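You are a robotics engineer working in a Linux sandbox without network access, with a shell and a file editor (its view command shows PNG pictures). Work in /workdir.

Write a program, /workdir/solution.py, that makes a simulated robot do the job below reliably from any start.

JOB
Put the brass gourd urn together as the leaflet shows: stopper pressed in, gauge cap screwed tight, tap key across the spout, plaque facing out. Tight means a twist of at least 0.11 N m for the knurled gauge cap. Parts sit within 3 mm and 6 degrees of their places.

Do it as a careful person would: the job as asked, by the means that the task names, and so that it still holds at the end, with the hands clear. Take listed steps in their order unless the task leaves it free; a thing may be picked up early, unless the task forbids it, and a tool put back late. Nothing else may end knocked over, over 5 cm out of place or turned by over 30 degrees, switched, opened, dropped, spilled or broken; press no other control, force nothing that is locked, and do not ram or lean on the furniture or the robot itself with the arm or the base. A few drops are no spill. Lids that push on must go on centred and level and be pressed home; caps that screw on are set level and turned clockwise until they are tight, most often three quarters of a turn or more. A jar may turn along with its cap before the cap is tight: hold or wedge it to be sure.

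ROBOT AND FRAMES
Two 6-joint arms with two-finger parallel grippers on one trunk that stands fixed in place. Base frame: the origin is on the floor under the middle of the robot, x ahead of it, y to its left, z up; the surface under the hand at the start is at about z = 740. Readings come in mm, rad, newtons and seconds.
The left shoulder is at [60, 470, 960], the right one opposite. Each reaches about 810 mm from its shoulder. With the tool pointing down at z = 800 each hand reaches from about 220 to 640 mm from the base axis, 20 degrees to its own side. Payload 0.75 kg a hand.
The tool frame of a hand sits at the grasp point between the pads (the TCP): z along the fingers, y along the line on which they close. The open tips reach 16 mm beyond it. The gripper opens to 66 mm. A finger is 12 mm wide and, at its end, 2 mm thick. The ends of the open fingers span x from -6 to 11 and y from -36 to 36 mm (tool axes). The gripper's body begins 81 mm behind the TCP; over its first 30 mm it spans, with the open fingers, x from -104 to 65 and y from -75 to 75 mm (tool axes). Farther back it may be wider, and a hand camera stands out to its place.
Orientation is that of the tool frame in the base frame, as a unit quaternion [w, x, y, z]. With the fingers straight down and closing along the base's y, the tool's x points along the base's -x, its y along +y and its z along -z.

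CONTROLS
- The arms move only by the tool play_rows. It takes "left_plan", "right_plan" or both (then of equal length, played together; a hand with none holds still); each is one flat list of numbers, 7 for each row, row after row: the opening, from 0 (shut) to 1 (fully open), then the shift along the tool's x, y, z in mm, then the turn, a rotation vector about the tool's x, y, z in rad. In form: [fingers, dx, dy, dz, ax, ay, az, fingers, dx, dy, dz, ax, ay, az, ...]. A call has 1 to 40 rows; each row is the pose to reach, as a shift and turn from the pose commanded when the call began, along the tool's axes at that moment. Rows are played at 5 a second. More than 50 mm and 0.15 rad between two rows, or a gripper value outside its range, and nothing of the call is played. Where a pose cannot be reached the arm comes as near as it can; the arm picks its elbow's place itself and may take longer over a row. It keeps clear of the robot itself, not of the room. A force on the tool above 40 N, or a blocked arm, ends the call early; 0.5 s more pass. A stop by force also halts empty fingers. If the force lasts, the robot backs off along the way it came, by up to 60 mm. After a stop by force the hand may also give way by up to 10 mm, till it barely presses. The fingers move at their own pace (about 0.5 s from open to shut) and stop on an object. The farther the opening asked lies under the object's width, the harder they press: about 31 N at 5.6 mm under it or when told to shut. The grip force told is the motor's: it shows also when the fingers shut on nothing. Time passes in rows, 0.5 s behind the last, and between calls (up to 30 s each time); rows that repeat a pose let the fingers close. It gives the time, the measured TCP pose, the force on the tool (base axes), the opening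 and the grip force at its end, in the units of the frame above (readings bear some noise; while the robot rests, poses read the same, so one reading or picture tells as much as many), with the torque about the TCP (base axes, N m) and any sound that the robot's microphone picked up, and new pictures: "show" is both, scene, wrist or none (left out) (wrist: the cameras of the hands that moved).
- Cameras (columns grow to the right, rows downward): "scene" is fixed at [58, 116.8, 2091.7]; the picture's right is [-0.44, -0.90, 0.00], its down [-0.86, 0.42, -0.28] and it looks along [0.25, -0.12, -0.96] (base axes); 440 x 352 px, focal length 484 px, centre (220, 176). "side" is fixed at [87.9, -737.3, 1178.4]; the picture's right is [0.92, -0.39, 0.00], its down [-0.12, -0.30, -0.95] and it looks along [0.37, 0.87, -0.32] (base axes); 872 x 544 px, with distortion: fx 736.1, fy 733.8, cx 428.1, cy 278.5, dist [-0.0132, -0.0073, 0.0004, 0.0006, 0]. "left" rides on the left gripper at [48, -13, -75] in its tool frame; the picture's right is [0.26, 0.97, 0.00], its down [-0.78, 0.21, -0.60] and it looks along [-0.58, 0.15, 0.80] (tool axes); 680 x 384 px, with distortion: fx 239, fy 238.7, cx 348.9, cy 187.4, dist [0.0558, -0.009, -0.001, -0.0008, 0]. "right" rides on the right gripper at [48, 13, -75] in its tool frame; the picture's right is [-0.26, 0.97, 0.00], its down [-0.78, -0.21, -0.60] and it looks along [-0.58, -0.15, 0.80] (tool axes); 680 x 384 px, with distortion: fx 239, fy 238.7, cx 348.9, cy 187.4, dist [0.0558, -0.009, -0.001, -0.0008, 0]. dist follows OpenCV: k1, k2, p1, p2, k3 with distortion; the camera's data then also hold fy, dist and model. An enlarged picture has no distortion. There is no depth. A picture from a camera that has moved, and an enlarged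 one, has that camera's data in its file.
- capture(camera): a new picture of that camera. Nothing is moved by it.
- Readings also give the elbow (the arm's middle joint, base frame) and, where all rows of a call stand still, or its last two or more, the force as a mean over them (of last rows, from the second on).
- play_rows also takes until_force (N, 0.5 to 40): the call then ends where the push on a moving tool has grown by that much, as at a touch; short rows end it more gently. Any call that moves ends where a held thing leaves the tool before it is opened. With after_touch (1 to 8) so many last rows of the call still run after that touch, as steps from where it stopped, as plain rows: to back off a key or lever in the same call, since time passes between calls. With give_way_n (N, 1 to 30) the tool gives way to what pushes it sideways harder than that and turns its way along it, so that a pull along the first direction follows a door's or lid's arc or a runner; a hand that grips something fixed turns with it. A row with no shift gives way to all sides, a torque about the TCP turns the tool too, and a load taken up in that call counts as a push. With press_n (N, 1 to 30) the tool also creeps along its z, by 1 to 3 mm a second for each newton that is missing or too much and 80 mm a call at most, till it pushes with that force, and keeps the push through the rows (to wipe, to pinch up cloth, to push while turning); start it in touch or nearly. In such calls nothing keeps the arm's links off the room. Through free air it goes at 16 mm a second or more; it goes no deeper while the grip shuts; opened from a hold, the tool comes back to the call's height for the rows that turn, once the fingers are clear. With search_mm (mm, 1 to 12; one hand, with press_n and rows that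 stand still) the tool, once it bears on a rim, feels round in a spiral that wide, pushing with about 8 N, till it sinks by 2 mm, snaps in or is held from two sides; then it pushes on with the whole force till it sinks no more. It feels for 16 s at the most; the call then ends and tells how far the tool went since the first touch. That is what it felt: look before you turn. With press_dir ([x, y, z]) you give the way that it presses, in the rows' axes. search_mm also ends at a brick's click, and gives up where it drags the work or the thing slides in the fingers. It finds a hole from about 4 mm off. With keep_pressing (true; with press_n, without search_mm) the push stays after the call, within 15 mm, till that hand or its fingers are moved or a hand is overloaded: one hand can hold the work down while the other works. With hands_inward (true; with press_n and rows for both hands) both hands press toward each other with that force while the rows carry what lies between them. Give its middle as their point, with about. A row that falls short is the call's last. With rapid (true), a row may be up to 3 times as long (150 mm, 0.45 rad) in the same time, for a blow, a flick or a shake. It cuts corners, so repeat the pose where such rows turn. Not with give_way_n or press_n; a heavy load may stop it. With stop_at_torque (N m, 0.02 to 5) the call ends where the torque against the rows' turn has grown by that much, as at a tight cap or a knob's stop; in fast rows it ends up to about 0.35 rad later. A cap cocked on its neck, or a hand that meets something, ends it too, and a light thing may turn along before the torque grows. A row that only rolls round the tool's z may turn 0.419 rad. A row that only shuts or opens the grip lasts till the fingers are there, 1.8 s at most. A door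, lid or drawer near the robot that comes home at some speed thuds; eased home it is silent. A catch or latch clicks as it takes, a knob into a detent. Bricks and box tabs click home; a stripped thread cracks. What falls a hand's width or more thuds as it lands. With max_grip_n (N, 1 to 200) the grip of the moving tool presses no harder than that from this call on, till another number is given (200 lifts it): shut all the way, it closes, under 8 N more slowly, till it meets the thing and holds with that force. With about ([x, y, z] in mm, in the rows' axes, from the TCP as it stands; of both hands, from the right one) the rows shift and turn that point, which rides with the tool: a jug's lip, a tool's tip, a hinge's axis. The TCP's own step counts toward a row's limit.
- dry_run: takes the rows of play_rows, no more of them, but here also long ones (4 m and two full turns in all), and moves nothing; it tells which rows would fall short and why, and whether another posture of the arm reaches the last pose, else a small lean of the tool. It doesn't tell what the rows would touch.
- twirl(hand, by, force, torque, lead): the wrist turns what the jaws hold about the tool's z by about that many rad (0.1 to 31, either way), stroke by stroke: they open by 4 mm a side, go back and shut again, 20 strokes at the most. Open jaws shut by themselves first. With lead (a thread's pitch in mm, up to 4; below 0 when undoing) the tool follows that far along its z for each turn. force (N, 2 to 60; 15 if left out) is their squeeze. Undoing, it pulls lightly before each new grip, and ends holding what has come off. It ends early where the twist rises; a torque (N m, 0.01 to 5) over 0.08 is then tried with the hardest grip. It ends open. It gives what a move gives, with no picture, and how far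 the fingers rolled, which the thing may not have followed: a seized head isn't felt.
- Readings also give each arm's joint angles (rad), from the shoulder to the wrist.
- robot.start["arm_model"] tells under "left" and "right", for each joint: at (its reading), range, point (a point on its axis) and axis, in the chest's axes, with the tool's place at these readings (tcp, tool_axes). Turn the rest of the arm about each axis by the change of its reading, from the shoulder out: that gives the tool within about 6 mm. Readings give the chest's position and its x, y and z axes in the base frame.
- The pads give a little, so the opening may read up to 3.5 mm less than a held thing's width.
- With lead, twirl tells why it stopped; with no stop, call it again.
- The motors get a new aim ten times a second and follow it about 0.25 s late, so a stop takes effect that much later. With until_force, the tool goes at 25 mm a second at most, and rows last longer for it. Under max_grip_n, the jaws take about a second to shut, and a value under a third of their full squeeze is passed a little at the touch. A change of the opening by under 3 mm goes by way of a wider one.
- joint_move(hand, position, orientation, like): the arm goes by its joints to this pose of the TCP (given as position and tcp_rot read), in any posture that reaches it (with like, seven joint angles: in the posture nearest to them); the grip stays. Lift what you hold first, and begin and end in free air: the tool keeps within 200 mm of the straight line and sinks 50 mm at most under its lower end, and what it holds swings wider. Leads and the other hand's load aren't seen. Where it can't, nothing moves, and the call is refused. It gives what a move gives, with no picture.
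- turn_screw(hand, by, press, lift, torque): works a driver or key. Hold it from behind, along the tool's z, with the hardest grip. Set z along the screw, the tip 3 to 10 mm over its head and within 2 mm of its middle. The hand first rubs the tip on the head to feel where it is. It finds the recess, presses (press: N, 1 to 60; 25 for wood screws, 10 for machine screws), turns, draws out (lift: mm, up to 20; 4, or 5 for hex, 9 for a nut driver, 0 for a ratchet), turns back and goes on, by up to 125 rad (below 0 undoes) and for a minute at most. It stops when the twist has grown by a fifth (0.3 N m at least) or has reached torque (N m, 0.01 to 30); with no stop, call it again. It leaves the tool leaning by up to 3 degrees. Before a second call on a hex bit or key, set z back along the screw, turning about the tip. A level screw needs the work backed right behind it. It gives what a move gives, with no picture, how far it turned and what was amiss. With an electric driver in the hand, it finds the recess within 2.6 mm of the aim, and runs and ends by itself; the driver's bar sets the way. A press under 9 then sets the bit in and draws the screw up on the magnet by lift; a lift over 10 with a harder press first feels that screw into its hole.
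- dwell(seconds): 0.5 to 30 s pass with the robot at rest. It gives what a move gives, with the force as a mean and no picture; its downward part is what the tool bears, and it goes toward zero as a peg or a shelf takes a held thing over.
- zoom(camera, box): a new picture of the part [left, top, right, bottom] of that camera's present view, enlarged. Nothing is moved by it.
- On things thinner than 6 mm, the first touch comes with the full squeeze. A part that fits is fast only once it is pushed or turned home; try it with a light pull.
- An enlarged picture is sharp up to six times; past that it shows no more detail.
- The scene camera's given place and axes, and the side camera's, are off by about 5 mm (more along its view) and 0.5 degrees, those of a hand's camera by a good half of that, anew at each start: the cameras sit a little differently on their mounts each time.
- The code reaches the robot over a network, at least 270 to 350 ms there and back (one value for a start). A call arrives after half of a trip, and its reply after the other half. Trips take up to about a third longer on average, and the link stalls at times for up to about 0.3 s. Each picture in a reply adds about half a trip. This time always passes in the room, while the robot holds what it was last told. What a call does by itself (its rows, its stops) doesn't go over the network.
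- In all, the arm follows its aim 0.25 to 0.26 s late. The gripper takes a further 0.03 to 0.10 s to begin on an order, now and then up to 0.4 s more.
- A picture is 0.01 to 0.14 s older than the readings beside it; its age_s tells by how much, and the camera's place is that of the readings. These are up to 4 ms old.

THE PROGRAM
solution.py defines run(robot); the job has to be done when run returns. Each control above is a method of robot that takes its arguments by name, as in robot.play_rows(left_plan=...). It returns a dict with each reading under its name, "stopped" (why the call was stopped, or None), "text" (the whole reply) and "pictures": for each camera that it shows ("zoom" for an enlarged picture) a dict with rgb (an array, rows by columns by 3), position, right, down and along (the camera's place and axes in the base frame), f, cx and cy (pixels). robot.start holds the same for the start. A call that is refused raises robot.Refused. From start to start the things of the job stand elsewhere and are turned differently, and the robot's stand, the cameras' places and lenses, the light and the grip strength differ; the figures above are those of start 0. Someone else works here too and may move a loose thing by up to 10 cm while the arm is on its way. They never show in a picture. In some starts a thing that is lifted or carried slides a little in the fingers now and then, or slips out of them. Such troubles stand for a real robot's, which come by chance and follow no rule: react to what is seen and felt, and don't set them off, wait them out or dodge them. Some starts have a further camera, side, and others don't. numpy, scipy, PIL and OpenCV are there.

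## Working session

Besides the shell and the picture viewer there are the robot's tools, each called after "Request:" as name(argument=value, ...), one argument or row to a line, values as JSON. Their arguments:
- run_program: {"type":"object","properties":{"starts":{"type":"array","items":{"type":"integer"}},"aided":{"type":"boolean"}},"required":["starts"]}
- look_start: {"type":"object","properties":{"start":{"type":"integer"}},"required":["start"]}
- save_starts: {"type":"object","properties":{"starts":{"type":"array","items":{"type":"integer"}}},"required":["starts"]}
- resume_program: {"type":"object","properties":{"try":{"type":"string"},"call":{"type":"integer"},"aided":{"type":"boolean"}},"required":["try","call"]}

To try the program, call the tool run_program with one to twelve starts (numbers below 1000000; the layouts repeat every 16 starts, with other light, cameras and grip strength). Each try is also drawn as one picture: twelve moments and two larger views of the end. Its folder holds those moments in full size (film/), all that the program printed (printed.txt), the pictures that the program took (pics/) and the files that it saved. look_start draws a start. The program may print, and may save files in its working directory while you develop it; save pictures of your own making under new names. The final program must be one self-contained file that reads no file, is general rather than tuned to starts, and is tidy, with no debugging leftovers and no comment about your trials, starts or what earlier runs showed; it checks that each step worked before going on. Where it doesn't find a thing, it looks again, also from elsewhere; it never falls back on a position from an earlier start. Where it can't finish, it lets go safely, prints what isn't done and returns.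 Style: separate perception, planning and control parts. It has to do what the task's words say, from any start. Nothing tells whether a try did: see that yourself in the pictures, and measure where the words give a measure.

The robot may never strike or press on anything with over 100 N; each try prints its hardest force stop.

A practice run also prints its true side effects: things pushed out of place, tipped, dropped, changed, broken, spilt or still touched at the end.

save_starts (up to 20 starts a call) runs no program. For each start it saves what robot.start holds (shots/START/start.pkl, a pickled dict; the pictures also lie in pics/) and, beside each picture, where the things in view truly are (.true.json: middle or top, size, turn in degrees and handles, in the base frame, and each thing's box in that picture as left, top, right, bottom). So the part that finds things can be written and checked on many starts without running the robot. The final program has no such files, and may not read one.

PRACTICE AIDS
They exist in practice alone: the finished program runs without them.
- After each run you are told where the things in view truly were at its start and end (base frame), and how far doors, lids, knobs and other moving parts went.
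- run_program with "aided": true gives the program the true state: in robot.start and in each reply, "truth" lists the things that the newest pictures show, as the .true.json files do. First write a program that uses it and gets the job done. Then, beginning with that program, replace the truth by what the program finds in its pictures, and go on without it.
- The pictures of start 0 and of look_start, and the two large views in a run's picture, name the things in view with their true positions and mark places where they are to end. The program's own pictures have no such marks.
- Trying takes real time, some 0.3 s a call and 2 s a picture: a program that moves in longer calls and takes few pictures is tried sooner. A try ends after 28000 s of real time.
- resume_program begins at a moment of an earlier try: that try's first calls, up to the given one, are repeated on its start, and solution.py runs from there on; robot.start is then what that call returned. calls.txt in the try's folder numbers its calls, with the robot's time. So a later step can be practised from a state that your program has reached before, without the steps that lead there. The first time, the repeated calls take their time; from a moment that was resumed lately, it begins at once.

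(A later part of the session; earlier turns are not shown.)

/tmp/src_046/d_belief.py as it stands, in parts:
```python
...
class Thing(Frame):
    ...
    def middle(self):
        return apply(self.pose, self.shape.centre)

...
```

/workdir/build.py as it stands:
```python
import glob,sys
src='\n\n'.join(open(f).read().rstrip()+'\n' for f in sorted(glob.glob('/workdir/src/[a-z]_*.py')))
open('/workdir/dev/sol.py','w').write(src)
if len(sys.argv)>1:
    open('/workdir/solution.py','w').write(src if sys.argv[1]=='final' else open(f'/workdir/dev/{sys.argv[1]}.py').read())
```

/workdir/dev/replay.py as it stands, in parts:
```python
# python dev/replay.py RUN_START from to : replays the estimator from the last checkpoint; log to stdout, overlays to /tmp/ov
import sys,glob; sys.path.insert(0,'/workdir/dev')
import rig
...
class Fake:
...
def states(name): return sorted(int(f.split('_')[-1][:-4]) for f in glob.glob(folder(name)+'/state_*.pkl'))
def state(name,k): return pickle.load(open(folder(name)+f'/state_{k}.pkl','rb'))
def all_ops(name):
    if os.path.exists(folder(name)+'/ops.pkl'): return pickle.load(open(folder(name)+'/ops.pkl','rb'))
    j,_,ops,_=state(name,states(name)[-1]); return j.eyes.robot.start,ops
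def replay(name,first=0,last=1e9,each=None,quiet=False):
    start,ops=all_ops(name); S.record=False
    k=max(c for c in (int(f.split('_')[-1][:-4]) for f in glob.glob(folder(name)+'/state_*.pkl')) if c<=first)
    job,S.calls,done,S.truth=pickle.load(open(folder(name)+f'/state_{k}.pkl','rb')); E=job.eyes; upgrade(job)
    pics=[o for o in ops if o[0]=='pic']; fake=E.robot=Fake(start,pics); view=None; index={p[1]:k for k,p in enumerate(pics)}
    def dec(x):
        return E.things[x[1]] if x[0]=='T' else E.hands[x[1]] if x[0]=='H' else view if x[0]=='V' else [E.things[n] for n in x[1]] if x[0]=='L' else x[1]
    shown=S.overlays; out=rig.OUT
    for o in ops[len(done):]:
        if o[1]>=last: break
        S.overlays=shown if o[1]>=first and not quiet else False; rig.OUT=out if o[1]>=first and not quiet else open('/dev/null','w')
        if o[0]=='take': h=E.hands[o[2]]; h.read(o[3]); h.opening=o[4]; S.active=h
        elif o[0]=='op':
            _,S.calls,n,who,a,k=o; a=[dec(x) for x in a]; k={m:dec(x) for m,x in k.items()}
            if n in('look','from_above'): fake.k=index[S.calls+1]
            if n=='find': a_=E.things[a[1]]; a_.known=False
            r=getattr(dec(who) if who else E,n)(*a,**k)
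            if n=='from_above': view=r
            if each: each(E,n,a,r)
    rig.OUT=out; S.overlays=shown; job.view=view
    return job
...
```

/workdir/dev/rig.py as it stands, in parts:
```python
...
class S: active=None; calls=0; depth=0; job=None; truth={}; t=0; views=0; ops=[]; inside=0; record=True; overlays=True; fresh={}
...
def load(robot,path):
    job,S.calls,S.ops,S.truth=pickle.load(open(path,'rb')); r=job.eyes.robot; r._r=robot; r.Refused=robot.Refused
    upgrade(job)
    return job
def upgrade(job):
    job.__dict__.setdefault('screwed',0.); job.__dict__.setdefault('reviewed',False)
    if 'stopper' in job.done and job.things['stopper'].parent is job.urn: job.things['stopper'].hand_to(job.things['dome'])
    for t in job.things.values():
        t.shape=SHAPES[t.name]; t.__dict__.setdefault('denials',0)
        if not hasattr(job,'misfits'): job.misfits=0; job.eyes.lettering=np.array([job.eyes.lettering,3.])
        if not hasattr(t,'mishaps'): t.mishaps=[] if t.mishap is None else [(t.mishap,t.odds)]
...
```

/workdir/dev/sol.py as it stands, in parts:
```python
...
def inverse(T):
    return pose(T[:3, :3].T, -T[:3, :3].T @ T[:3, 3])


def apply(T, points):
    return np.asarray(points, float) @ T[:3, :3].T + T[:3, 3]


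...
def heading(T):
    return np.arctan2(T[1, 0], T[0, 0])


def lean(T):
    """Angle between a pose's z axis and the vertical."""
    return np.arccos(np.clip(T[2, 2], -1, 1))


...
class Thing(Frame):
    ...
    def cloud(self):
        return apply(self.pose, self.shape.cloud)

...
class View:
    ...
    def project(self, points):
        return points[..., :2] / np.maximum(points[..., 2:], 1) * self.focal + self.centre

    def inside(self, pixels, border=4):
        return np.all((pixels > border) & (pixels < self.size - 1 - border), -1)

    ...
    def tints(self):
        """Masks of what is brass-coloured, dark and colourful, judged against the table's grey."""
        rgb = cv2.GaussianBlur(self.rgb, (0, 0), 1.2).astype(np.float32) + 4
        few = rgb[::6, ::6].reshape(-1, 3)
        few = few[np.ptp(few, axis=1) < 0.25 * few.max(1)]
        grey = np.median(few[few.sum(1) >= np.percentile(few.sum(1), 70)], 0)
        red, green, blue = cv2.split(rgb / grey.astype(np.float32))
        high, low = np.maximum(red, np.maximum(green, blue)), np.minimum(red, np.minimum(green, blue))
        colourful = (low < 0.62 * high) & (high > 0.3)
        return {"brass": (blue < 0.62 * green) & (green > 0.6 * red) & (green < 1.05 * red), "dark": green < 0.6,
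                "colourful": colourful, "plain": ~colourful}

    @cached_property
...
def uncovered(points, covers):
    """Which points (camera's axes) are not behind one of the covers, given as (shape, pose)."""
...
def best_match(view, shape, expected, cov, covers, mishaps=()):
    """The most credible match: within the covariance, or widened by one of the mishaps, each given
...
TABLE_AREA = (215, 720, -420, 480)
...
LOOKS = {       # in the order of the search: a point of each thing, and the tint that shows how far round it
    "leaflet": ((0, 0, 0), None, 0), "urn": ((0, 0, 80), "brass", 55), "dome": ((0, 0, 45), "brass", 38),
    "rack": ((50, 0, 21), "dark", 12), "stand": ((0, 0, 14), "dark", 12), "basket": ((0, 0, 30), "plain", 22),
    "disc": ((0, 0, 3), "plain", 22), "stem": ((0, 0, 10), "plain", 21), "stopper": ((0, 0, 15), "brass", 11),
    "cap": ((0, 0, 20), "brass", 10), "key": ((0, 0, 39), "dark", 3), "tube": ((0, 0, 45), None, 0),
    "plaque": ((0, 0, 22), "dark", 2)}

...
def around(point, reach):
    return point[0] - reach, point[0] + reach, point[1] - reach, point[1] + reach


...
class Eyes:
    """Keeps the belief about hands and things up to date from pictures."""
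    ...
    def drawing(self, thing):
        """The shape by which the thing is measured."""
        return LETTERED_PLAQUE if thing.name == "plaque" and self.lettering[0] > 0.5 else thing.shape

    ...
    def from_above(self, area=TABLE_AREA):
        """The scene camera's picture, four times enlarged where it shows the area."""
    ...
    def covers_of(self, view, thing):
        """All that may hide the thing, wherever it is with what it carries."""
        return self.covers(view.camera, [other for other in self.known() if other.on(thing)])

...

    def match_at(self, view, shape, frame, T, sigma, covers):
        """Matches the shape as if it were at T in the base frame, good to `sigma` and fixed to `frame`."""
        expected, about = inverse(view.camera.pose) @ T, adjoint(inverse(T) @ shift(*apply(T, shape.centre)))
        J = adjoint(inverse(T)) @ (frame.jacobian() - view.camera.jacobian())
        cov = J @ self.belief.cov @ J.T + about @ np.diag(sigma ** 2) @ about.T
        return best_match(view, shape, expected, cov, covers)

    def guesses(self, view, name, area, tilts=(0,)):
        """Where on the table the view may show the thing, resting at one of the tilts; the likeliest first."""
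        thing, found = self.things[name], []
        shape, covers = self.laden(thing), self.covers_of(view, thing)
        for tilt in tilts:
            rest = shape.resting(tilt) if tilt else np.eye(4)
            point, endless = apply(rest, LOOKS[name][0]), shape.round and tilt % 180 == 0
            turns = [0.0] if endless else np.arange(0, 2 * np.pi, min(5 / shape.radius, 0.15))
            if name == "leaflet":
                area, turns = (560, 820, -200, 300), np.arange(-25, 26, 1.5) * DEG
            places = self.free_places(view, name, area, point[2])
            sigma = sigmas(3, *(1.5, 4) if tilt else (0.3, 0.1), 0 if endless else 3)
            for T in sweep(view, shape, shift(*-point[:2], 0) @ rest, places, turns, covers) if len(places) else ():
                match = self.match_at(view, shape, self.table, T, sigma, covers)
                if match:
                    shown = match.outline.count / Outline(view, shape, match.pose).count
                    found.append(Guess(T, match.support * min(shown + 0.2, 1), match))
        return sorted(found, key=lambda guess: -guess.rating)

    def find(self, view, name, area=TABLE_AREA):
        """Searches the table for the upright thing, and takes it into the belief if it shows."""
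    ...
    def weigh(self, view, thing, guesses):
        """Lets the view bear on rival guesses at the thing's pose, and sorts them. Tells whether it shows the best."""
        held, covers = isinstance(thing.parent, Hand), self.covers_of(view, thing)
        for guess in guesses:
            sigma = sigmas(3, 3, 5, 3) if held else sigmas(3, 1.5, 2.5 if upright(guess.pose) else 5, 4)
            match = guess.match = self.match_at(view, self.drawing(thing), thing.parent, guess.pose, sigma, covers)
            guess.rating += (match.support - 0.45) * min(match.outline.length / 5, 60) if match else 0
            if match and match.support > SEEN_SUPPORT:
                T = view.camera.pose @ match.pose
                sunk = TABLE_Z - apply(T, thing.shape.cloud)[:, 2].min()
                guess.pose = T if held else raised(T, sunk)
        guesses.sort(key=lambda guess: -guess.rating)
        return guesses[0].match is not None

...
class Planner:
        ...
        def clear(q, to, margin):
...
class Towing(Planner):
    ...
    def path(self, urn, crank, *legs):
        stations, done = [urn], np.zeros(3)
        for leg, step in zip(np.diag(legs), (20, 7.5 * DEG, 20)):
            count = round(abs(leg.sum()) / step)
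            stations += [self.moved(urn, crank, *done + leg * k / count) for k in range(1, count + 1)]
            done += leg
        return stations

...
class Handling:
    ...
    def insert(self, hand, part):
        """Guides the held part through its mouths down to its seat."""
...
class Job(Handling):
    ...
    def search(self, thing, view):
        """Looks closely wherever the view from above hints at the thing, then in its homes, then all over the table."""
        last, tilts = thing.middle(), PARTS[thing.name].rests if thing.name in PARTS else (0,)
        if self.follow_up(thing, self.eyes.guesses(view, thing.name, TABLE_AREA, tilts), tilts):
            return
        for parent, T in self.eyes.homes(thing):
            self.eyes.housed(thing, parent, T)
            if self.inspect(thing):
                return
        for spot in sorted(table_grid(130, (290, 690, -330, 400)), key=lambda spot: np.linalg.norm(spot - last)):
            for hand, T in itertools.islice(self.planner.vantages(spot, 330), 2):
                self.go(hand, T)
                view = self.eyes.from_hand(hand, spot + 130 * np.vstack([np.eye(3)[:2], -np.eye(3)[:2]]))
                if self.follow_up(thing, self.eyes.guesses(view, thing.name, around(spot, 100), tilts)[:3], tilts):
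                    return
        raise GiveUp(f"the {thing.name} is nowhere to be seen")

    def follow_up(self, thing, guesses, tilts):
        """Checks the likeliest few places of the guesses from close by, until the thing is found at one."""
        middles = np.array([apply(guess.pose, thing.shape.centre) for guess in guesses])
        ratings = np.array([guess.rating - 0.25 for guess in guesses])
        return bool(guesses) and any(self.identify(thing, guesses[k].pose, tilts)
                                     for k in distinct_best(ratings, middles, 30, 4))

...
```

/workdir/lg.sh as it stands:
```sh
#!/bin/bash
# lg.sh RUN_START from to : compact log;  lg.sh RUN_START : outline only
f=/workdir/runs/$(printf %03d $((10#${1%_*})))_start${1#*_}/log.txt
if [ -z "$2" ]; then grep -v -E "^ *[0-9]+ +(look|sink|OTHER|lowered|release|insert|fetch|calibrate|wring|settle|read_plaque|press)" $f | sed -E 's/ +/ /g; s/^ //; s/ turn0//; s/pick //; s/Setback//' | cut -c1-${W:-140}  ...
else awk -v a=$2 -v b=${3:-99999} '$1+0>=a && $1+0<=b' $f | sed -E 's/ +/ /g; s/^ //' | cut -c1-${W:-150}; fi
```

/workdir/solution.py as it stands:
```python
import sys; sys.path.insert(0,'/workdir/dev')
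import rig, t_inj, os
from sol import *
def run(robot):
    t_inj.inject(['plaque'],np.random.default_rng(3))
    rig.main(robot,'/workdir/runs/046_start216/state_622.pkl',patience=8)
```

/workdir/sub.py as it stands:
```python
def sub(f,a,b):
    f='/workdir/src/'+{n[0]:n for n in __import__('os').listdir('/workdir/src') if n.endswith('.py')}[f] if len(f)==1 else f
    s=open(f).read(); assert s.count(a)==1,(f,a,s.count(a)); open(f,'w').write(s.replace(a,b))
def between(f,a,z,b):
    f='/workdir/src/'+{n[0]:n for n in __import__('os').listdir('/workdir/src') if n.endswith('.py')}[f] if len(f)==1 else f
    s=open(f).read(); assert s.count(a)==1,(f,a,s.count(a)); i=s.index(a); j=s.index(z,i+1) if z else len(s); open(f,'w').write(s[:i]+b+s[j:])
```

View /workdir/runs/047_start216/v0643.jpg

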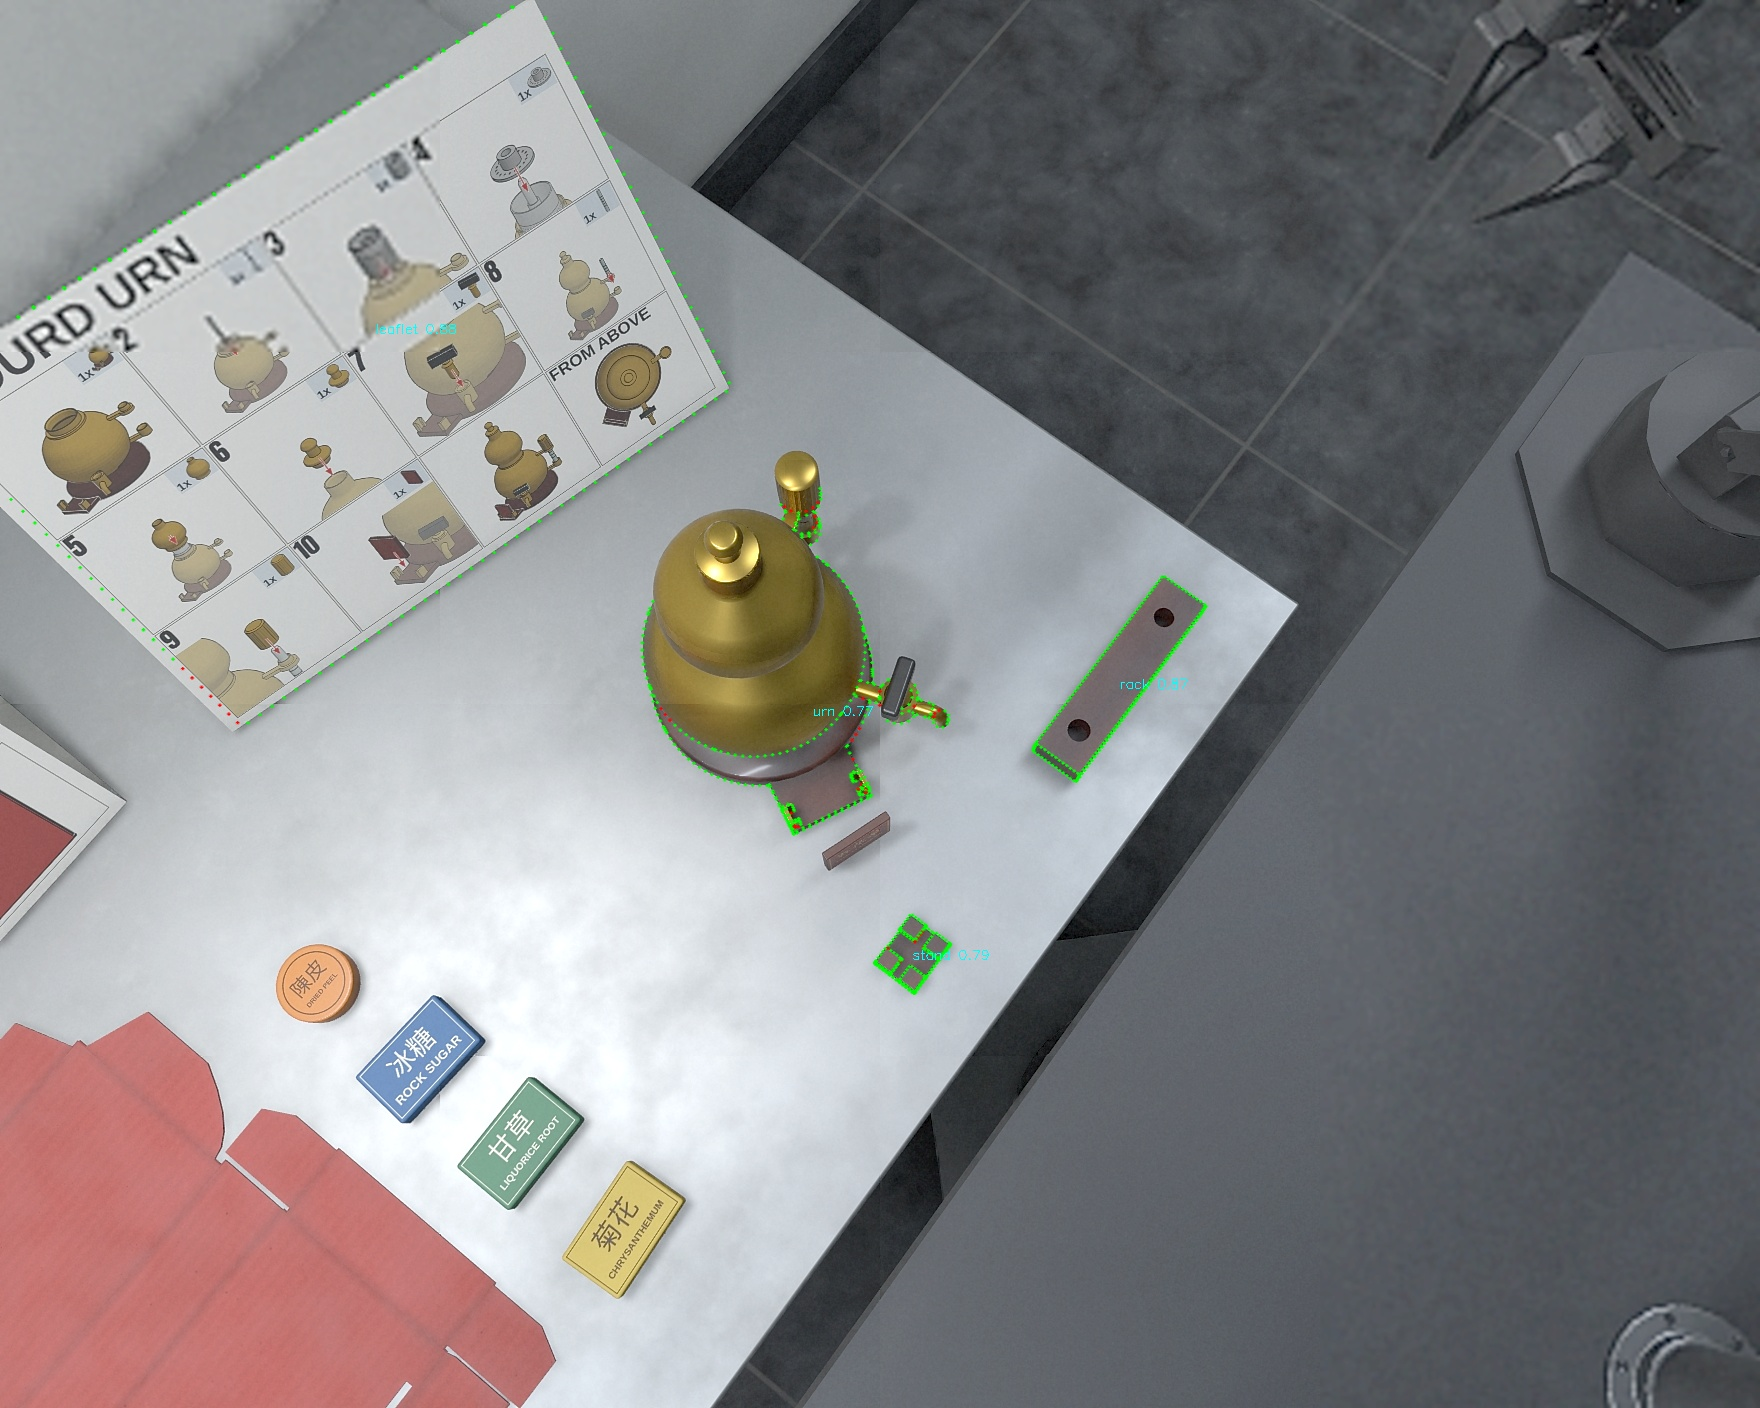

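```bash
cd /workdir; cat > /tmp/g1.py <<'E'
import sys; sys.path.insert(0,'/workdir/dev')
from replay import *
job=replay('47_216',625,644,quiet=True); E=job.eyes; v=job.view
p=E.things['plaque']; print(p.known,p.middle(),len(E.clutter))
t=time.time()
for g in E.guesses(v,'plaque',TABLE_AREA,PARTS['plaque'].rests): print(f'{g.rating:.2f}',apply(g.pose,p.shape.centre),f'{lean(g.pose)/DEG:.0f} {heading(g.pose)/DEG:.0f}')
print(time.time()-t)
for g in E.guesses(v,'plaque',around(p.middle(),100),PARTS['plaque'].rests): print(f'near {g.rating:.2f}',apply(g.pose,p.shape.centre),f'{lean(g.pose)/DEG:.0f} {heading(g.pose)/DEG:.0f}')
E
python /tmp/g1.py; cat src/d_belief.py
```

```text
False [360.   23.6 826.1] 1607
0.84 [331.9 294.  743. ] 90 95
0.84 [331.9 294.  743. ] 90 -85
0.78 [362.   24.  761.9] 0 -111
0.78 [362.   24.  761.9] 0 69
0.60 [338.  401.9 743. ] 90 0
0.60 [338.  401.9 743. ] 90 -180
0.49 [ 689.  -402.1  743. ] 90 -180
0.48 [ 689.  -401.9  743. ] 90 -180
0.48 [ 689.  -401.9  743. ] 90 0
0.48 [ 689.  -402.1  743. ] 90 0
0.41 [368.  -18.  761.9] 0 129
0.40 [ 689.  -324.1  743. ] 90 0
0.40 [ 689.  -324.1  743. ] 90 -180
0.38 [368.  -18.  761.9] 0 -51
0.37 [416.  -72.  761.9] 0 138
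4.150981903076172
near 0.78 [362.   22.6 761.9] 0 69
near 0.78 [362.   22.6 761.9] 0 -111
near 0.55 [386.  -31.4 761.9] 0 129
near 0.53 [296.   55.7 743. ] 90 -180
near 0.53 [296.   55.7 743. ] 90 0
near 0.53 [377.1  13.5 743. ] 90 69
near 0.53 [376.8  13.6 743. ] 90 69
near 0.53 [296.   55.4 743. ] 90 -180
near 0.52 [296.   55.4 743. ] 90 0
near 0.52 [376.8  13.6 743. ] 90 -111
near 0.52 [377.1  13.5 743. ] 90 -111
near 0.46 [373.9  16.4 743. ] 90 155
near 0.45 [374.   16.7 743. ] 90 155
near 0.35 [428.   34.6 761.9] 0 172
near 0.27 [428.   34.6 761.9] 0 -8
# ======================================================================
# Perception I: one joint estimate of all poses and of the arms' and cameras' errors
# ======================================================================


class Belief:
    """Kalman filter over the small errors of every frame."""

    def __init__(self):
        self.cov = np.zeros((0, 0))
        self.frames = []

    def enrol(self, frame, sigma):
        size = len(self.cov)
        self.cov = np.pad(self.cov, (0, len(sigma)))
        self.cov[size:, size:] = np.diag(np.square(sigma))
        self.frames.append(frame)
        return slice(size, len(self.cov))

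    def relation(self, camera, thing):
        """The thing's pose in the camera's axes, and how it depends on the errors."""
        return inverse(camera.pose) @ thing.pose, adjoint(inverse(thing.pose)) @ (thing.jacobian() - camera.jacobian())

    def observe(self, camera, thing, seen, info, pull):
        """Takes in a measured relation: quadratic cost with `info` and `pull` about the pose `seen`."""
        applied = np.zeros(len(self.cov))
        for _ in range(3):
            now, J = self.relation(camera, thing)
            gain = self.cov @ J.T @ np.linalg.inv(np.eye(6) + info @ J @ self.cov @ J.T)
            total = gain @ (pull - info @ (to_six(inverse(seen) @ now) - J @ applied))
            for frame in self.frames:
                frame.correct((total - applied)[frame.span])
            applied = total
        self.cov -= gain @ info @ J @ self.cov
        self.cov = (self.cov + self.cov.T) / 2


def remember(objects):
    """A function that puts the objects back into their present state."""
    states = [(vars(item), {key: value.copy() if isinstance(value, np.ndarray) else value
                            for key, value in vars(item).items()}) for item in objects]
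    return lambda: [live.update(state) for live, state in states]


def sigmas(level, height, tilt, turn):
    return np.array([level, level, height, tilt * DEG, tilt * DEG, turn * DEG])


class Frame:
    """A pose held relative to a parent frame (None: the robot's base)."""

    def __init__(self, belief, parent, local, sigma):
        self.belief, self.parent, self.local = belief, parent, local
        self.span = belief.enrol(self, sigma)

    @property
    def pose(self):
        return self.local if self.parent is None else self.parent.pose @ self.local

    def jacobian(self):
        J = np.zeros((6, len(self.belief.cov))) if self.parent is None else self.parent.jacobian()
        J[:, self.span] += adjoint(self.pose)
        return J

    def correct(self, error):
        self.local = self.local @ from_six(error)

    def doubt(self, sigma, about=None):
        """Covariance, in the frame's axes, of a move given in the axes of the pose `about`."""
        A = np.eye(6) if about is None else adjoint(inverse(self.pose) @ about)
        return A @ np.diag(np.square(sigma)) @ A.T

    def loosen(self, cov):
        self.belief.cov[self.span, self.span] += cov

    def put(self, parent, T, sigma, about=None):
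        """Starts afresh at the base-frame pose T."""
        self.parent, self.local = parent, inverse(parent.pose) @ T
        self.belief.cov[self.span, :] = self.belief.cov[:, self.span] = 0
        self.loosen(self.doubt(sigma, about))

    def hand_to(self, parent):
        """Changes the parent and keeps all that is known."""
        T, F = self.pose, np.eye(len(self.belief.cov))
        F[self.span] = adjoint(inverse(T)) @ (self.jacobian() - parent.jacobian())
        self.belief.cov = F @ self.belief.cov @ F.T
        self.parent, self.local = parent, inverse(parent.pose) @ T


class Thing(Frame):
    """`mishaps` are the shifts that it may suffer unseen where it now is, each as a covariance and its log odds.
    `doubts` counts the steps with it that failed, `denials` the last looks in a row that found its place empty."""

    def __init__(self, belief, name):
        super().__init__(belief, None, np.eye(4), np.zeros(6))
        self.name, self.shape = name, SHAPES[name]
        self.known, self.doubts, self.denials, self.mishaps = False, 0, 0, []

    def cloud(self):
        return apply(self.pose, self.shape.cloud)

    def middle(self):
        return apply(self.pose, self.shape.centre)

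    def on(self, other):
        """Whether it is the other thing, or moves along with it."""
        return self is other or isinstance(self.parent, Thing) and self.parent.on(other)

    def reframe(self, T):
        """Takes the pose T, in its present axes, for its own: it has been mistaken for its mirror image."""
        A, cov = adjoint(inverse(T)), self.belief.cov
        self.local, self.mishaps = self.local @ T, [(A @ mishap @ A.T, odds) for mishap, odds in self.mishaps]
        cov[self.span, :] = A @ cov[self.span, :]
        cov[:, self.span] = cov[:, self.span] @ A.T


class Hand:
    """Where a gripper truly is: the joint readings, plus joint offsets, bending under weight
    and a remainder that changes as the arm moves on."""

    REMAINDER = np.array([0.9, 0.9, 0.9, 0.25 * DEG, 0.25 * DEG, 0.25 * DEG])

    def __init__(self, belief, name, kinematics, q):
        self.belief, self.name, self.kinematics = belief, name, kinematics
        self.side = 1 if name == "left" else -1
        self.errors = np.zeros(18)
        self.span = belief.enrol(self, np.concatenate([
            np.array([1.5, 1.5, 1.5, 2.5, 2.5, 2.5, 0, 0.2, 0.4, 1.5, 1.0, 0]) * DEG, self.REMAINDER]))
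        self.opening, self.load = FULL_OPENING, 0.0
        self.camera = self.held = self.grip = None
        self.q = self.q_looked = q
        self.correct(0)

    def bent(self, q):
        return q + self.errors[:6] + self.errors[6:12] * self.kinematics.weight_torques(q, self.load)

    def pose_at(self, q):
        return self.kinematics.tool(self.bent(q)) @ from_six(self.errors[12:])

    def joints_for(self, T, slack=0.0):
        """The joint readings at which the tool is truly at T."""
        q = self.kinematics.solve(T @ inverse(from_six(self.errors[12:])), slack)
        return None if q is None else 2 * q - self.bent(q)

    def read(self, q):
        self.q = q
        self.pose = self.pose_at(q)

    def correct(self, error):
        self.errors += error
        self.read(self.q)

    def jacobian(self):
        twists = self.kinematics.twists(self.bent(self.q))
        J = np.zeros((6, len(self.belief.cov)))
        J[:, self.span] = np.hstack([twists, twists * self.kinematics.weight_torques(self.q, self.load),
                                     adjoint(self.pose)])
        return J

    def age(self):
        """Lets the remainder fade by the way that the arm has gone since the last picture."""
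        way = np.linalg.norm((self.q - self.q_looked) * (1, 1, 1, 0.5, 0.5, 0.3))
        kept = np.exp(-(way / 0.6) ** 2 - 0.015 * (way > 0.002))
        last, cov = slice(self.span.stop - 6, self.span.stop), self.belief.cov
        cov[last, :] *= kept
        cov[:, last] *= kept
        cov[last, last] += np.diag((1 - kept ** 2) * self.REMAINDER ** 2)
        self.errors[12:] *= kept
        self.q_looked = self.q
        self.read(self.q)

    def strain(self, amount=1.5):
        """Allows for a contact force, come or gone, that bends the arm unseen."""
        last = slice(self.span.stop - 6, self.span.stop)
        self.belief.cov[last, last] += np.diag((amount * self.REMAINDER) ** 2)

    def pieces(self, opening=None):
        """The gripper's shapes with their places in the tool's axes."""
        half = (self.opening if opening is None else opening) / 2
        return ([(FINGERS[side], shift(0, side * half, 0)) for side in (1, -1)]
                + [(shape, np.eye(4)) for shape in PALM + [LENS[self.side]]])

    def links(self, q=None):
        """Shoulder, elbow and wrist."""
        return self.kinematics.chain(self.bent(self.q if q is None else q))[2][1:4]

    def limbs(self):
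        shoulder, elbow, wrist = self.links()
        return Shape([rod(shoulder, elbow, 45), rod(elbow, wrist, 40)], step=200)
```

```bash
cd /workdir; cat > /tmp/g2.py <<'E'
import sys; sys.path.insert(0,'/workdir/dev')
from replay import *
import collections
def norm(view):
    rgb = cv2.GaussianBlur(view.rgb, (0, 0), 1.2).astype(np.float32) + 4
    few = rgb[::6, ::6].reshape(-1, 3); few = few[np.ptp(few, axis=1) < 0.25 * few.max(1)]
    return rgb/np.median(few[few.sum(1) >= np.percentile(few.sum(1), 70)], 0)
D=collections.defaultdict(list)
_check=Eyes.check
def check(E,view,thing,*a,**k):
    r=_check(E,view,thing,*a,**k)
    if r and thing.name in LOOKS and thing.name in PARTS and thing.parent is not E.things['urn']:
        seen=apply(inverse(view.camera.pose),thing.cloud()); px=view.project(seen); keep=view.inside(px)&uncovered(seen,E.covers_of(view,thing))
        if keep.sum()>20:
            ij=tuple(px[keep].astype(int).T[::-1]); D[thing.name].append((view.camera is E.overhead,norm(view)[ij],{t:m[ij].mean() for t,m in view.tints.items()}))
    return r
Eyes.check=check
out={}
for name in sys.argv[2:]:
    D.clear(); st=states(name)
    try:
        replay(name,0,100,quiet=True)
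        ops=all_ops(name)[1]
        k=[o[1] for o in ops if o[0]=='op' and o[2]=='gripped' and o[4][0][1]=='plaque']
        if k: replay(name,max(c for c in st if c<k[0]),k[0]+8,quiet=True)
    except Exception as e: print(name,repr(e))
    out[name]=dict(D)
pickle.dump(out,open(sys.argv[1],'wb'))
E
ls runs/*/ops.pkl | tail -22 | tr '\n' ' '; (timeout 560 python /tmp/g2.py /tmp/t_a.pkl 46_216 46_218 &  timeout 560 python /tmp/g2.py /tmp/t_b.pkl 46_219 46_221; wait)
```

```text
runs/036_start2/ops.pkl runs/037_start0/ops.pkl runs/037_start4/ops.pkl runs/037_start5/ops.pkl runs/037_start7/ops.pkl runs/040_start17/ops.pkl runs/040_start20/ops.pkl runs/040_start28/ops.pkl runs/040_start30/ops.pkl runs/041_start13/ops.pkl runs/041_start2/ops.pkl runs/041_start3/ops.pkl runs/042_start17/ops.pkl runs/042_start22/ops.pkl runs/042_start25/ops.pkl runs/042_start28/ops.pkl runs/043_start39/ops.pkl runs/046_start216/ops.pkl runs/046_start218/ops.pkl runs/046_start219/ops.pkl runs/046_start221/ops.pkl runs/047_start216/ops.pkl 
```

```bash
cd /workdir; (timeout 560 python /tmp/g2.py /tmp/t_c.pkl 40_17 40_20 40_30 41_13 42_25 &  timeout 560 python /tmp/g2.py /tmp/t_d.pkl 41_2 41_3 42_22 42_28 43_39; wait); cat > /tmp/g3.py <<'E'
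import pickle,numpy as np,glob
np.set_printoptions(precision=2,suppress=True,linewidth=200)
out={}
for f in glob.glob('/tmp/t_?.pkl'): out.update(pickle.load(open(f,'rb')))
T={'dome':'brass','stopper':'brass','cap':'brass','basket':'plain','disc':'plain','stem':'plain','key':'dark','plaque':'dark'}
for n,t in T.items():
    for above in (True,False):
        v=[s[t] for d in out.values() for a,_,s in d.get(n,[]) if a==above]
        if v: print(n,above,len(v),np.percentile(v,[0,5,50]))
for r,d in out.items():
    for above in (True,False):
        v=[np.median(c,0) for a,c,s in d.get('plaque',[]) if a==above]
        if v: print(r,above,len(v),np.min(v,0),np.max(v,0),'r/g',np.percentile([c[0]/c[1] for c in v],[0,100]))
E
python /tmp/g3.py
```

```text
dome True 6 [0.79 0.79 0.79]
dome False 178 [0.64 0.7  0.82]
stopper True 2 [0.92 0.92 0.92]
stopper False 61 [0.74 0.77 0.81]
cap True 2 [0.59 0.59 0.59]
cap False 40 [0.79 0.8  0.83]
basket True 3 [1. 1. 1.]
basket False 152 [0.96 1.   1.  ]
disc True 3 [1. 1. 1.]
disc False 43 [0.99 0.99 1.  ]
stem True 1 [1. 1. 1.]
stem False 296 [0.91 0.93 0.99]
key True 2 [1. 1. 1.]
key False 14 [0.92 0.92 0.96]
plaque True 2 [0.95 0.95 0.95]
plaque False 88 [0.37 0.76 0.95]
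41_2 False 6 [0.44 0.22 0.21] [0.61 0.37 0.31] r/g [1.44 2.07]
41_3 False 13 [0.16 0.14 0.13] [0.78 0.62 0.58] r/g [1.16 1.79]
42_22 False 6 [0.26 0.1  0.08] [0.38 0.21 0.2 ] r/g [1.44 3.24]
42_28 False 7 [0.34 0.21 0.19] [0.6  0.51 0.52] r/g [1.   1.95]
43_39 True 2 [0.44 0.35 0.35] [0.45 0.35 0.35] r/g [1.28 1.3 ]
46_219 False 7 [0.27 0.15 0.13] [0.57 0.41 0.41] r/g [1.11 2.52]
46_221 False 6 [0.23 0.12 0.11] [0.48 0.18 0.17] r/g [1.79 2.65]
40_20 False 7 [0.25 0.14 0.13] [0.55 0.41 0.4 ] r/g [1.12 2.56]
40_30 False 8 [0.31 0.2  0.15] [0.51 0.41 0.37] r/g [1.12 1.79]
41_13 False 8 [0.2  0.14 0.13] [0.7  0.64 0.64] r/g [1.09 1.76]
42_25 False 5 [0.28 0.14 0.11] [0.59 0.23 0.2 ] r/g [2.05 2.59]
46_216 False 7 [0.18 0.1  0.09] [0.45 0.4  0.4 ] r/g [1.12 1.96]
46_218 False 8 [0.18 0.1  0.06] [0.54 0.38 0.38] r/g [1.09 2.82]
```

```bash
cd /workdir; python - <<'E'
from sub import *
sub('e','''        """Masks of what is brass-coloured, dark and colourful, judged against the table's grey."""
        rgb = cv2.GaussianBlur(self.rgb, (0, 0), 1.2).astype(np.float32) + 4
        few = rgb[::6, ::6].reshape(-1, 3)
        few = few[np.ptp(few, axis=1) < 0.25 * few.max(1)]
''','''        """Masks of what has this or that kind of colour, judged against the table's grey."""
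        rgb = cv2.GaussianBlur(self.rgb, (0, 0), 1.2).astype(np.float32) + 4
        few = rgb[::6, ::6].reshape(-1, 3)
        saturation = np.ptp(few, axis=1) / few.max(1)
        few = few[saturation <= max(0.25, np.percentile(saturation, 2))]
''')
sub('e','''                "colourful": colourful, "plain": ~colourful}
''','''                "maroon": (red > 0.97 * high) & (red < 0.8) & (green < 0.66),
                "colourful": colourful, "plain": ~colourful}

    def share(self, tint, points):
        """How many of the points (camera's axes) show that tint, from 0 to 1."""
        pixels = self.project(points)
        pixels = pixels[self.inside(pixels)].astype(int)
        return self.tints[tint][pixels[:, 1], pixels[:, 0]].mean() if len(pixels) else 0.0
''')
sub('f','''"plaque": ((0, 0, 22), "dark", 2)}''','''"plaque": ((0, 0, 22), "maroon", 2)}''')
sub('f','''    def match_at(self, view, shape, frame, T, sigma, covers):
        """Matches the shape as if it were at T in the base frame, good to `sigma` and fixed to `frame`."""
''','''    def match_at(self, view, shape, tint, frame, T, sigma, covers):
        """Matches the shape as if it were at T in the base frame, good to `sigma` and fixed to `frame`.
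        Edges round the wrong colour do not count."""
''')
sub('f','''        return best_match(view, shape, expected, cov, covers)

    def guesses''','''        match = best_match(view, shape, expected, cov, covers)
        if match and tint:
            seen = apply(match.pose, shape.cloud)
            match.support *= min(view.share(tint, seen[uncovered(seen, covers)]) / 0.3, 1)
        return match

    def guesses''')
sub('f','''match = self.match_at(view, shape, self.table, T, sigma, covers)''','''match = self.match_at(view, shape, LOOKS[name][1], self.table, T, sigma, covers)''')
sub('f','''        held, covers = isinstance(thing.parent, Hand), self.covers_of(view, thing)
''','''        held, covers = isinstance(thing.parent, Hand), self.covers_of(view, thing)
        shape, tint = self.drawing(thing), LOOKS[thing.name][1]
''')
sub('f','''self.match_at(view, self.drawing(thing), thing.parent, guess.pose, sigma, covers)''','''self.match_at(view, shape, tint, thing.parent, guess.pose, sigma, covers)''')
sub('j','''        if self.follow_up(thing, self.eyes.guesses(view, thing.name, TABLE_AREA, tilts), tilts):
''','''        if self.follow_up(thing, self.eyes.guesses(view, thing.name, TABLE_AREA, tilts), tilts, last):
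''')
sub('j','''                if self.follow_up(thing, self.eyes.guesses(view, thing.name, around(spot, 100), tilts)[:3], tilts):
''','''                guesses = self.eyes.guesses(view, thing.name, around(spot, 100), tilts)
                if self.follow_up(thing, guesses[:3], tilts, last):
''')
sub('j','''    def follow_up(self, thing, guesses, tilts):
        """Checks the likeliest few places of the guesses from close by, until the thing is found at one."""
        middles = np.array([apply(guess.pose, thing.shape.centre) for guess in guesses])
        ratings = np.array([guess.rating - 0.25 for guess in guesses])
''','''    def follow_up(self, thing, guesses, tilts, last):
        """Checks the likeliest few places of the guesses from close by, until the thing is found at one.
        The nearer a place is to where it was `last`, the likelier."""
        middles = np.array([apply(guess.pose, thing.shape.centre) for guess in guesses])
        ratings = np.array([(guess.rating - 0.25) / (1 + np.linalg.norm((middle - last)[:2]) / 600)
                            for guess, middle in zip(guesses, middles)])
''')
E
python build.py; python /tmp/g1.py; ls dev/*.py | tr '\n' ' '; cat dev/tv2.py | head -60
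```

```text
False [360.   23.6 826.1] 1607
0.78 [362.   24.  761.9] 0 -111
0.78 [362.   24.  761.9] 0 69
0.53 [331.9 294.  743. ] 90 95
0.50 [326.  293.9 743. ] 90 9
0.45 [326.  293.9 743. ] 90 -171
0.45 [326.  294.1 743. ] 90 -171
0.44 [326.  294.1 743. ] 90 9
0.43 [332.1 294.  743. ] 90 95
0.39 [331.9 294.  743. ] 90 -85
0.33 [377.  -60.  761.9] 0 60
0.30 [332.1 294.  743. ] 90 -85
0.28 [377.  -60.  761.9] 0 -119
0.24 [329.1 315.  743. ] 90 95
0.16 [329.1 315.  743. ] 90 -85
0.15 [416.  -78.  761.9] 0 9
3.538769483566284
near 0.78 [362.   22.6 761.9] 0 69
near 0.78 [362.   22.6 761.9] 0 -111
near 0.55 [386.  -31.4 761.9] 0 129
near 0.53 [296.   55.7 743. ] 90 0
near 0.53 [377.1  13.5 743. ] 90 69
near 0.53 [376.8  13.6 743. ] 90 69
near 0.52 [296.   55.7 743. ] 90 -180
near 0.52 [376.8  13.6 743. ] 90 -111
near 0.52 [377.1  13.5 743. ] 90 -111
near 0.46 [373.9  16.4 743. ] 90 155
near 0.46 [296.   55.4 743. ] 90 -180
near 0.46 [295.9  55.4 743. ] 90 -8
near 0.45 [374.   16.7 743. ] 90 155
near 0.35 [428.   34.6 761.9] 0 172
near 0.27 [428.   34.6 761.9] 0 -8
dev/dv.py dev/f2.py dev/f3.py dev/f4.py dev/f5.py dev/feas.py dev/fit_finger.py dev/fit_parts.py dev/fit_urn.py dev/fit_urn2.py dev/fr1.py dev/fr2.py dev/fric.py dev/kin0.py dev/mfit.py dev/mos.py dev/plot.py dev/rect.py dev/replay.py dev/rig.py dev/servo_an.py dev/servo_an2.py dev/show.py dev/slides.py dev/sol.py dev/t_base.py dev/t_collect.py dev/t_drop.py dev/t_inj.py dev/t_inside.py dev/t_modes.py dev/t_peek.py dev/t_pl.py dev/t_press.py dev/t_probe.py dev/t_res.py dev/t_run.py dev/t_screw.py dev/t_servo.py dev/t_servo2.py dev/t_turn.py dev/t_vert.py dev/tp1.py dev/tp2.py dev/tp3.py dev/tp4.py dev/tp5.py dev/tp6.py dev/truth.py dev/tv1.py dev/tv2.py from dv import *
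import time,glob
np.set_printoptions(suppress=True,precision=1,linewidth=200)
class Fake:
    def __init__(s,d): s.d=d; s.start=d['start']; s.miss=0
    def capture(s,camera): return dict(pictures=dict(scene=s.d['scene']))
    def zoom(s,camera,box):
        if camera!='scene': return dict(pictures=dict(zoom=s.next))
        c=s.d['scene']
        for t in s.d['tiles']:
            if abs(4*c['cx']-t['cx']-4*box[0])<3 and abs(4*c['cy']-t['cy']-4*box[1])<3: return dict(pictures=dict(zoom=t))
        s.miss+=1; return dict(pictures=dict(zoom=c))
for f in sys.argv[1:]:
    d=pickle.load(open(f+'/log.pkl','rb')); n=f.split('start')[-1]
    if 'start' not in d: d['start']=pickle.load(open(f'/workdir/shots/{n}/start.pkl','rb'))
    R=Fake(d); E=Eyes(R); W=truth_poses(d['truth0']+d['truth'])
    for h in E.hands.values(): h.read(h.kinematics.solve(tool_pose((230,400*h.side,1130),-0.39*h.side,20*DEG)))
    t0=time.time(); v=E.from_above(); print('==',n,'missing tiles',R.miss); line=''; best=[]
    for name in LOOKS:
        if E.things[name].known: LOG.clear(); ok=E.check(v,E.things[name])
        else: LOG.clear(); t=time.time(); ok=E.find(v,name)
        ms=sorted([m for _,_,m in LOG if m],key=lambda m:-m.support); best+=[(name,m) for m in ms[:1]]
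        T=E.things[name].pose; e=(T-W[name])[:2,3] if name in W and name!='leaflet' else T[:2,3]
        line+=f"{name} {'' if ok else 'NO '}{'/'.join(f'{m.support:.2f}'[1:] for m in ms[:3])} {e}"+(f" {heading(T)/DEG:.0f}" if not SHAPES[name].round else '')+f' {time.time()-t:.1f}s| '
    print(line); E.note_clutter(v); im=draw(v,best)
    for p in v.project(apply(inverse(v.camera.pose),E.clutter)): cv2.circle(im,tuple(p.astype(int)),1,(255,0,255),-1)
    cv2.imwrite(f'/tmp/s{n}.png',im[50:1150,250:1450,::-1]); ims=[]
    for hn,rep,full,zo in d.get('views',[]):
        h=E.hands[hn]; h.read(read_joints(rep,hn,h.kinematics)); line=hn+': '
        for pic in (full,zo):
            R.next=pic; v=E.from_hand(h); LOG.clear(); t=time.time()
            if pic is full: E.check_fingers(v,h); line+=f"mount {to_six(inverse(E.mounts[hn])@h.camera.local)[:3]} "
            for name in list(LOOKS)[1:]: E.check(v,E.things[name])
            line+=' '.join(f'{k}{m.support:.2f}'.replace('0.','.') for _,k,m in LOG if m)+f' {time.time()-t:.1f}s | '; ims.append(draw(v,[(k,m) for _,k,m in LOG]))
        print(line)
    if ims: tile(ims,f'/tmp/h{n}.png'); print(' '.join(f'{k}{(E.things[k].pose-W[k])[:2,3]}' for k in W if k!='leaflet'))
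```

```bash
cd /workdir; python - <<'E'
from sub import *
between('e','''        return {"brass": (blue''','''    def share(''','''        brass = (blue < 0.62 * green) & (green > 0.6 * red) & (green < 1.05 * red)
        maroon = (red > 0.97 * high) & (red < 0.8) & (green < 0.66) & ~brass
        return {"brass": brass, "maroon": maroon, "dark": green < 0.6, "colourful": colourful, "plain": ~colourful}

''')
E
python build.py; sed -n '/def tints/,/def gaps/p' src/e_vision.py; python /tmp/g1.py | head -8; cat > /tmp/g4.py <<'E'
import sys; sys.path.insert(0,'/workdir/dev')
from replay import *
# initial survey on recorded runs: ratings and errors
for name in sys.argv[1:]:
    start,ops=all_ops(name); S.record=False; rig.OUT=open('/dev/null','w'); S.overlays=False
    k=states(name)[1]; job=state(name,k)[0]; E=job.eyes; upgrade(job); pics=[o for o in ops if o[0]=='pic' and o[1]>k]; E.robot=Fake(start,pics)
    v=E.from_above(); line=name
    for n in LOOKS:
        if not E.things[n].known:
            g=E.guesses(v,n,TABLE_AREA); ok=E.find(v,n); line+=f' {n}{g[0].rating if g else 0:.2f}'.replace('0.','.')+'!'*(not ok)
    print(line,flush=True)
E
(python /tmp/g4.py 46_216 46_218 40_17 40_20 40_30 41_13 & python /tmp/g4.py 46_219 46_221 41_2 41_3 42_22 42_28 43_39; wait)
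```

```text
    def tints(self):
        """Masks of what has this or that kind of colour, judged against the table's grey."""
        rgb = cv2.GaussianBlur(self.rgb, (0, 0), 1.2).astype(np.float32) + 4
        few = rgb[::6, ::6].reshape(-1, 3)
        saturation = np.ptp(few, axis=1) / few.max(1)
        few = few[saturation <= max(0.25, np.percentile(saturation, 2))]
        grey = np.median(few[few.sum(1) >= np.percentile(few.sum(1), 70)], 0)
        red, green, blue = cv2.split(rgb / grey.astype(np.float32))
        high, low = np.maximum(red, np.maximum(green, blue)), np.minimum(red, np.minimum(green, blue))
        colourful = (low < 0.62 * high) & (high > 0.3)
        brass = (blue < 0.62 * green) & (green > 0.6 * red) & (green < 1.05 * red)
        maroon = (red > 0.97 * high) & (red < 0.8) & (green < 0.66) & ~brass
        return {"brass": brass, "maroon": maroon, "dark": green < 0.6, "colourful": colourful, "plain": ~colourful}

    def share(self, tint, points):
        """How many of the points (camera's axes) show that tint, from 0 to 1."""
        pixels = self.project(points)
        pixels = pixels[self.inside(pixels)].astype(int)
        return self.tints[tint][pixels[:, 1], pixels[:, 0]].mean() if len(pixels) else 0.0

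    @cached_property
    def gaps(self):
False [360.   23.6 826.1] 1607
0.78 [362.   24.  761.9] 0 -111
0.78 [362.   24.  761.9] 0 69
0.52 [296.   56.9 743. ] 90 0
0.52 [377.1  14.9 743. ] 90 69
0.46 [296.   56.9 743. ] 90 -180
0.35 [ 317.  -330.   761.9] 0 -85
0.26 [364.9   3.1 743. ] 90 69
46_219 leaflet.91 urn.72 dome.77 rack.84 stand.75 basket.76 disc.88 stem.76 stopper.67 cap.91
46_216 leaflet.92 urn.75 dome.82 rack.78 stand.84 basket.72 disc.80 stem.87 stopper.70 cap.82
46_221 leaflet.88 urn.72 dome.84 rack.77 stand.81 basket.75 disc.82 stem.91 stopper.71 cap.91
46_218 leaflet.93 urn.69 dome.78 rack.79 stand.72 basket.70 disc.77 stem.83 stopper.79 cap.45!
41_2 leaflet.88 urn.71 dome.88 rack.82 stand.68 basket.78 disc.80 stem.82 stopper.82 cap.93
40_17 leaflet.93 urn.73 dome.83 rack.74 stand.84 basket.74 disc.89 stem.89 stopper.77 cap.82
41_3 leaflet.95 urn.73 dome.81 rack.82 stand.81 basket.78 disc.85 stem.73 stopper.69 cap.80
40_20 leaflet.88 urn.74 dome.81 rack.79 stand.82 basket.77 disc.84 stem.87 stopper.65 cap.79
40_30 leaflet.87 urn.72 dome.81 rack.82 stand.76 basket.71 disc.86 stem.76 stopper.72 cap.76
42_22 leaflet.81 urn.77 dome.90 rack.83 stand.77 basket.73 disc.70 stem.84 stopper.76 cap.90
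41_13 leaflet.89 urn.65 dome.83 rack.77 stand.81 basket.70 disc.80 stem.91 stopper.78 cap.66
42_28 leaflet.75 urn.76 dome.88 rack.83 stand.77 basket.65 disc.80 stem.90 stopper.79 cap.95
43_39 leaflet.99 urn.71 dome.80 rack.70 stand.77 basket.77 disc.83 stem.81 stopper.68 cap.78
```

```bash
cd /workdir; W=170 ./lg.sh 46_218 0 76; grep -o "brass stopper middle [^;]*" runs/046_start218/*.txt | head -3; ls runs/046_start218 | grep -v -E "^(p0|v0|state)"; python - <<'E'
import sys; sys.path.insert(0,'/workdir/dev')
from replay import *
for t in all_ops('46_218')[0]['truth']: print(t['name'],t['centre'])
E
```

```text
4 survey
15 find cap False [0. 0. 0.] 0 0.40 0.45 0.61
15 search cap
15 identify cap
17 weigh 17 s0.91 l0 h-35 | 13 s0.72 l180 h140 | 13 s0.72 l180 h141 | 0 s0.46 l88 h-168 [342.3 -314. 758.5] true ([337.0, -314.0, 758.0], 0)
19 weigh 34 s0.88 l0 h22 | 26 s0.69 l179 h57 | 26 s0.69 l179 h57 | -9 s0.29 l90 h-81 [341.1 -314.8 758.5] true ([337.0, -314.0, 758.0], 0)
21 weigh 50 s0.86 l0 h42 | 39 s0.70 l180 h-132 | 39 s0.70 l180 h-132 | -19 s0.27 l90 h-81 [342.6 -313.1 758.5] true ([337.0, -314.0, 758.0], 0)
21 calibrate
22 look Jaws.85 urn.65 stem.70 basket.64 dH14.7
26 look Jaws.78 urn.79 stem.86 rack.90 dH12.7
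28 look Jaws.84 urn.74 stem.80 dome.84 basket.68 dH5.5
29 look Jaws.87 urn.71 dome.85 basket.64 dH2.2
33 look Jaws.89 urn.18 stem.74 dome.84 basket.75 dH1.9
35 look Jaws.89 urn.11 stem.87 basket.74 stand.79 dH1.0
35 survey
48 find urn True [512.4 -149.7 740.] -89 0.77 0.77 0.35 0.69 0.70
48 above rack.89 stand.69 leaflet.93 stem.83 basket.72 disc.77 dome.77 stopper.35 cap.69 urn.70
48 search stopper
48 identify stopper
50 weigh 2 s0.50 l55 h4 | -1 s0.42 l55 h-4 | -4 s0.36 l55 h116 | -6 s0.33 l111 h-38 [321.3 252.8 759.6] true ([600.0, -123.0, 759.0], 0)
54 weigh 2 s0.44 l64 h4 | -1 s0.45 l64 h4 | -14 s0.34 l55 h-81 | -14 s0.25 l55 h116 [320.6 257.8 759.3] true ([600.0, -123.0, 759.0], 0)
54 inspect stopper
56 OTHER urn.87 stopper.14 dH1.0
57 OTHER urn.95 stopper.12 dH0.0 seat[0. 0. 0.][0 0] e[-98.7 -25.2 230.3]
59 OTHER urn- stem.89 stopper.10 dH0.8
60 OTHER stem.84 stopper.08 stopper.06 stem.84 dH0.1 seat[0. 0. 0.][0 0] e[-98.8 -25.2 230.3]
62 OTHER urn- stopper.31 dH0.0
63 OTHER stopper.20 dH0.0 seat[0. 0. 0.][0 0] e[-98.8 -25.2 230.3]
67 identify stopper
69 weigh 15 s0.74 l0 h-17 | 15 s0.73 l0 h-34 | -7 s0.30 l55 h99 | -7 s0.29 l55 h151 [610.1 -123. 759.3] true ([600.0, -123.0, 759.0], 0)
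73 weigh 26 s0.86 l1 h46 | 25 s0.86 l1 h41 | -9 s0.36 l55 h116 | -9 s0.41 l55 h176 [610.7 -125.2 759.4] true ([600.0, -123.0, 759.0], 0)
73 above stopper.85
73 fetch stem
73 pick stem right q0.80 tilt45 turn0
76 look stem.70 dH1.8
calls.txt
film
film.png
log.txt
ops.pkl
pics
printed.txt
solution.py
brass gourd urn [436.0, -81.0, 814.0]
riser stem [506.0, 81.0, 822.0]
herb basket [405.0, 71.0, 767.0]
spreader disc [306.0, 98.0, 748.0]
brass dome [433.0, -266.0, 792.0]
tap key [284.0, -175.0, 767.0]
sight tube [284.0, -275.0, 789.0]
red tea plaque [284.0, 10.0, 766.0]
brass stopper [600.0, -123.0, 759.0]
knurled gauge cap [337.0, -314.0, 758.0]
yellow packet [324.0, 255.0, 749.0]
green packet [409.0, 255.0, 749.0]
blue packet [494.0, 255.0, 749.0]
```

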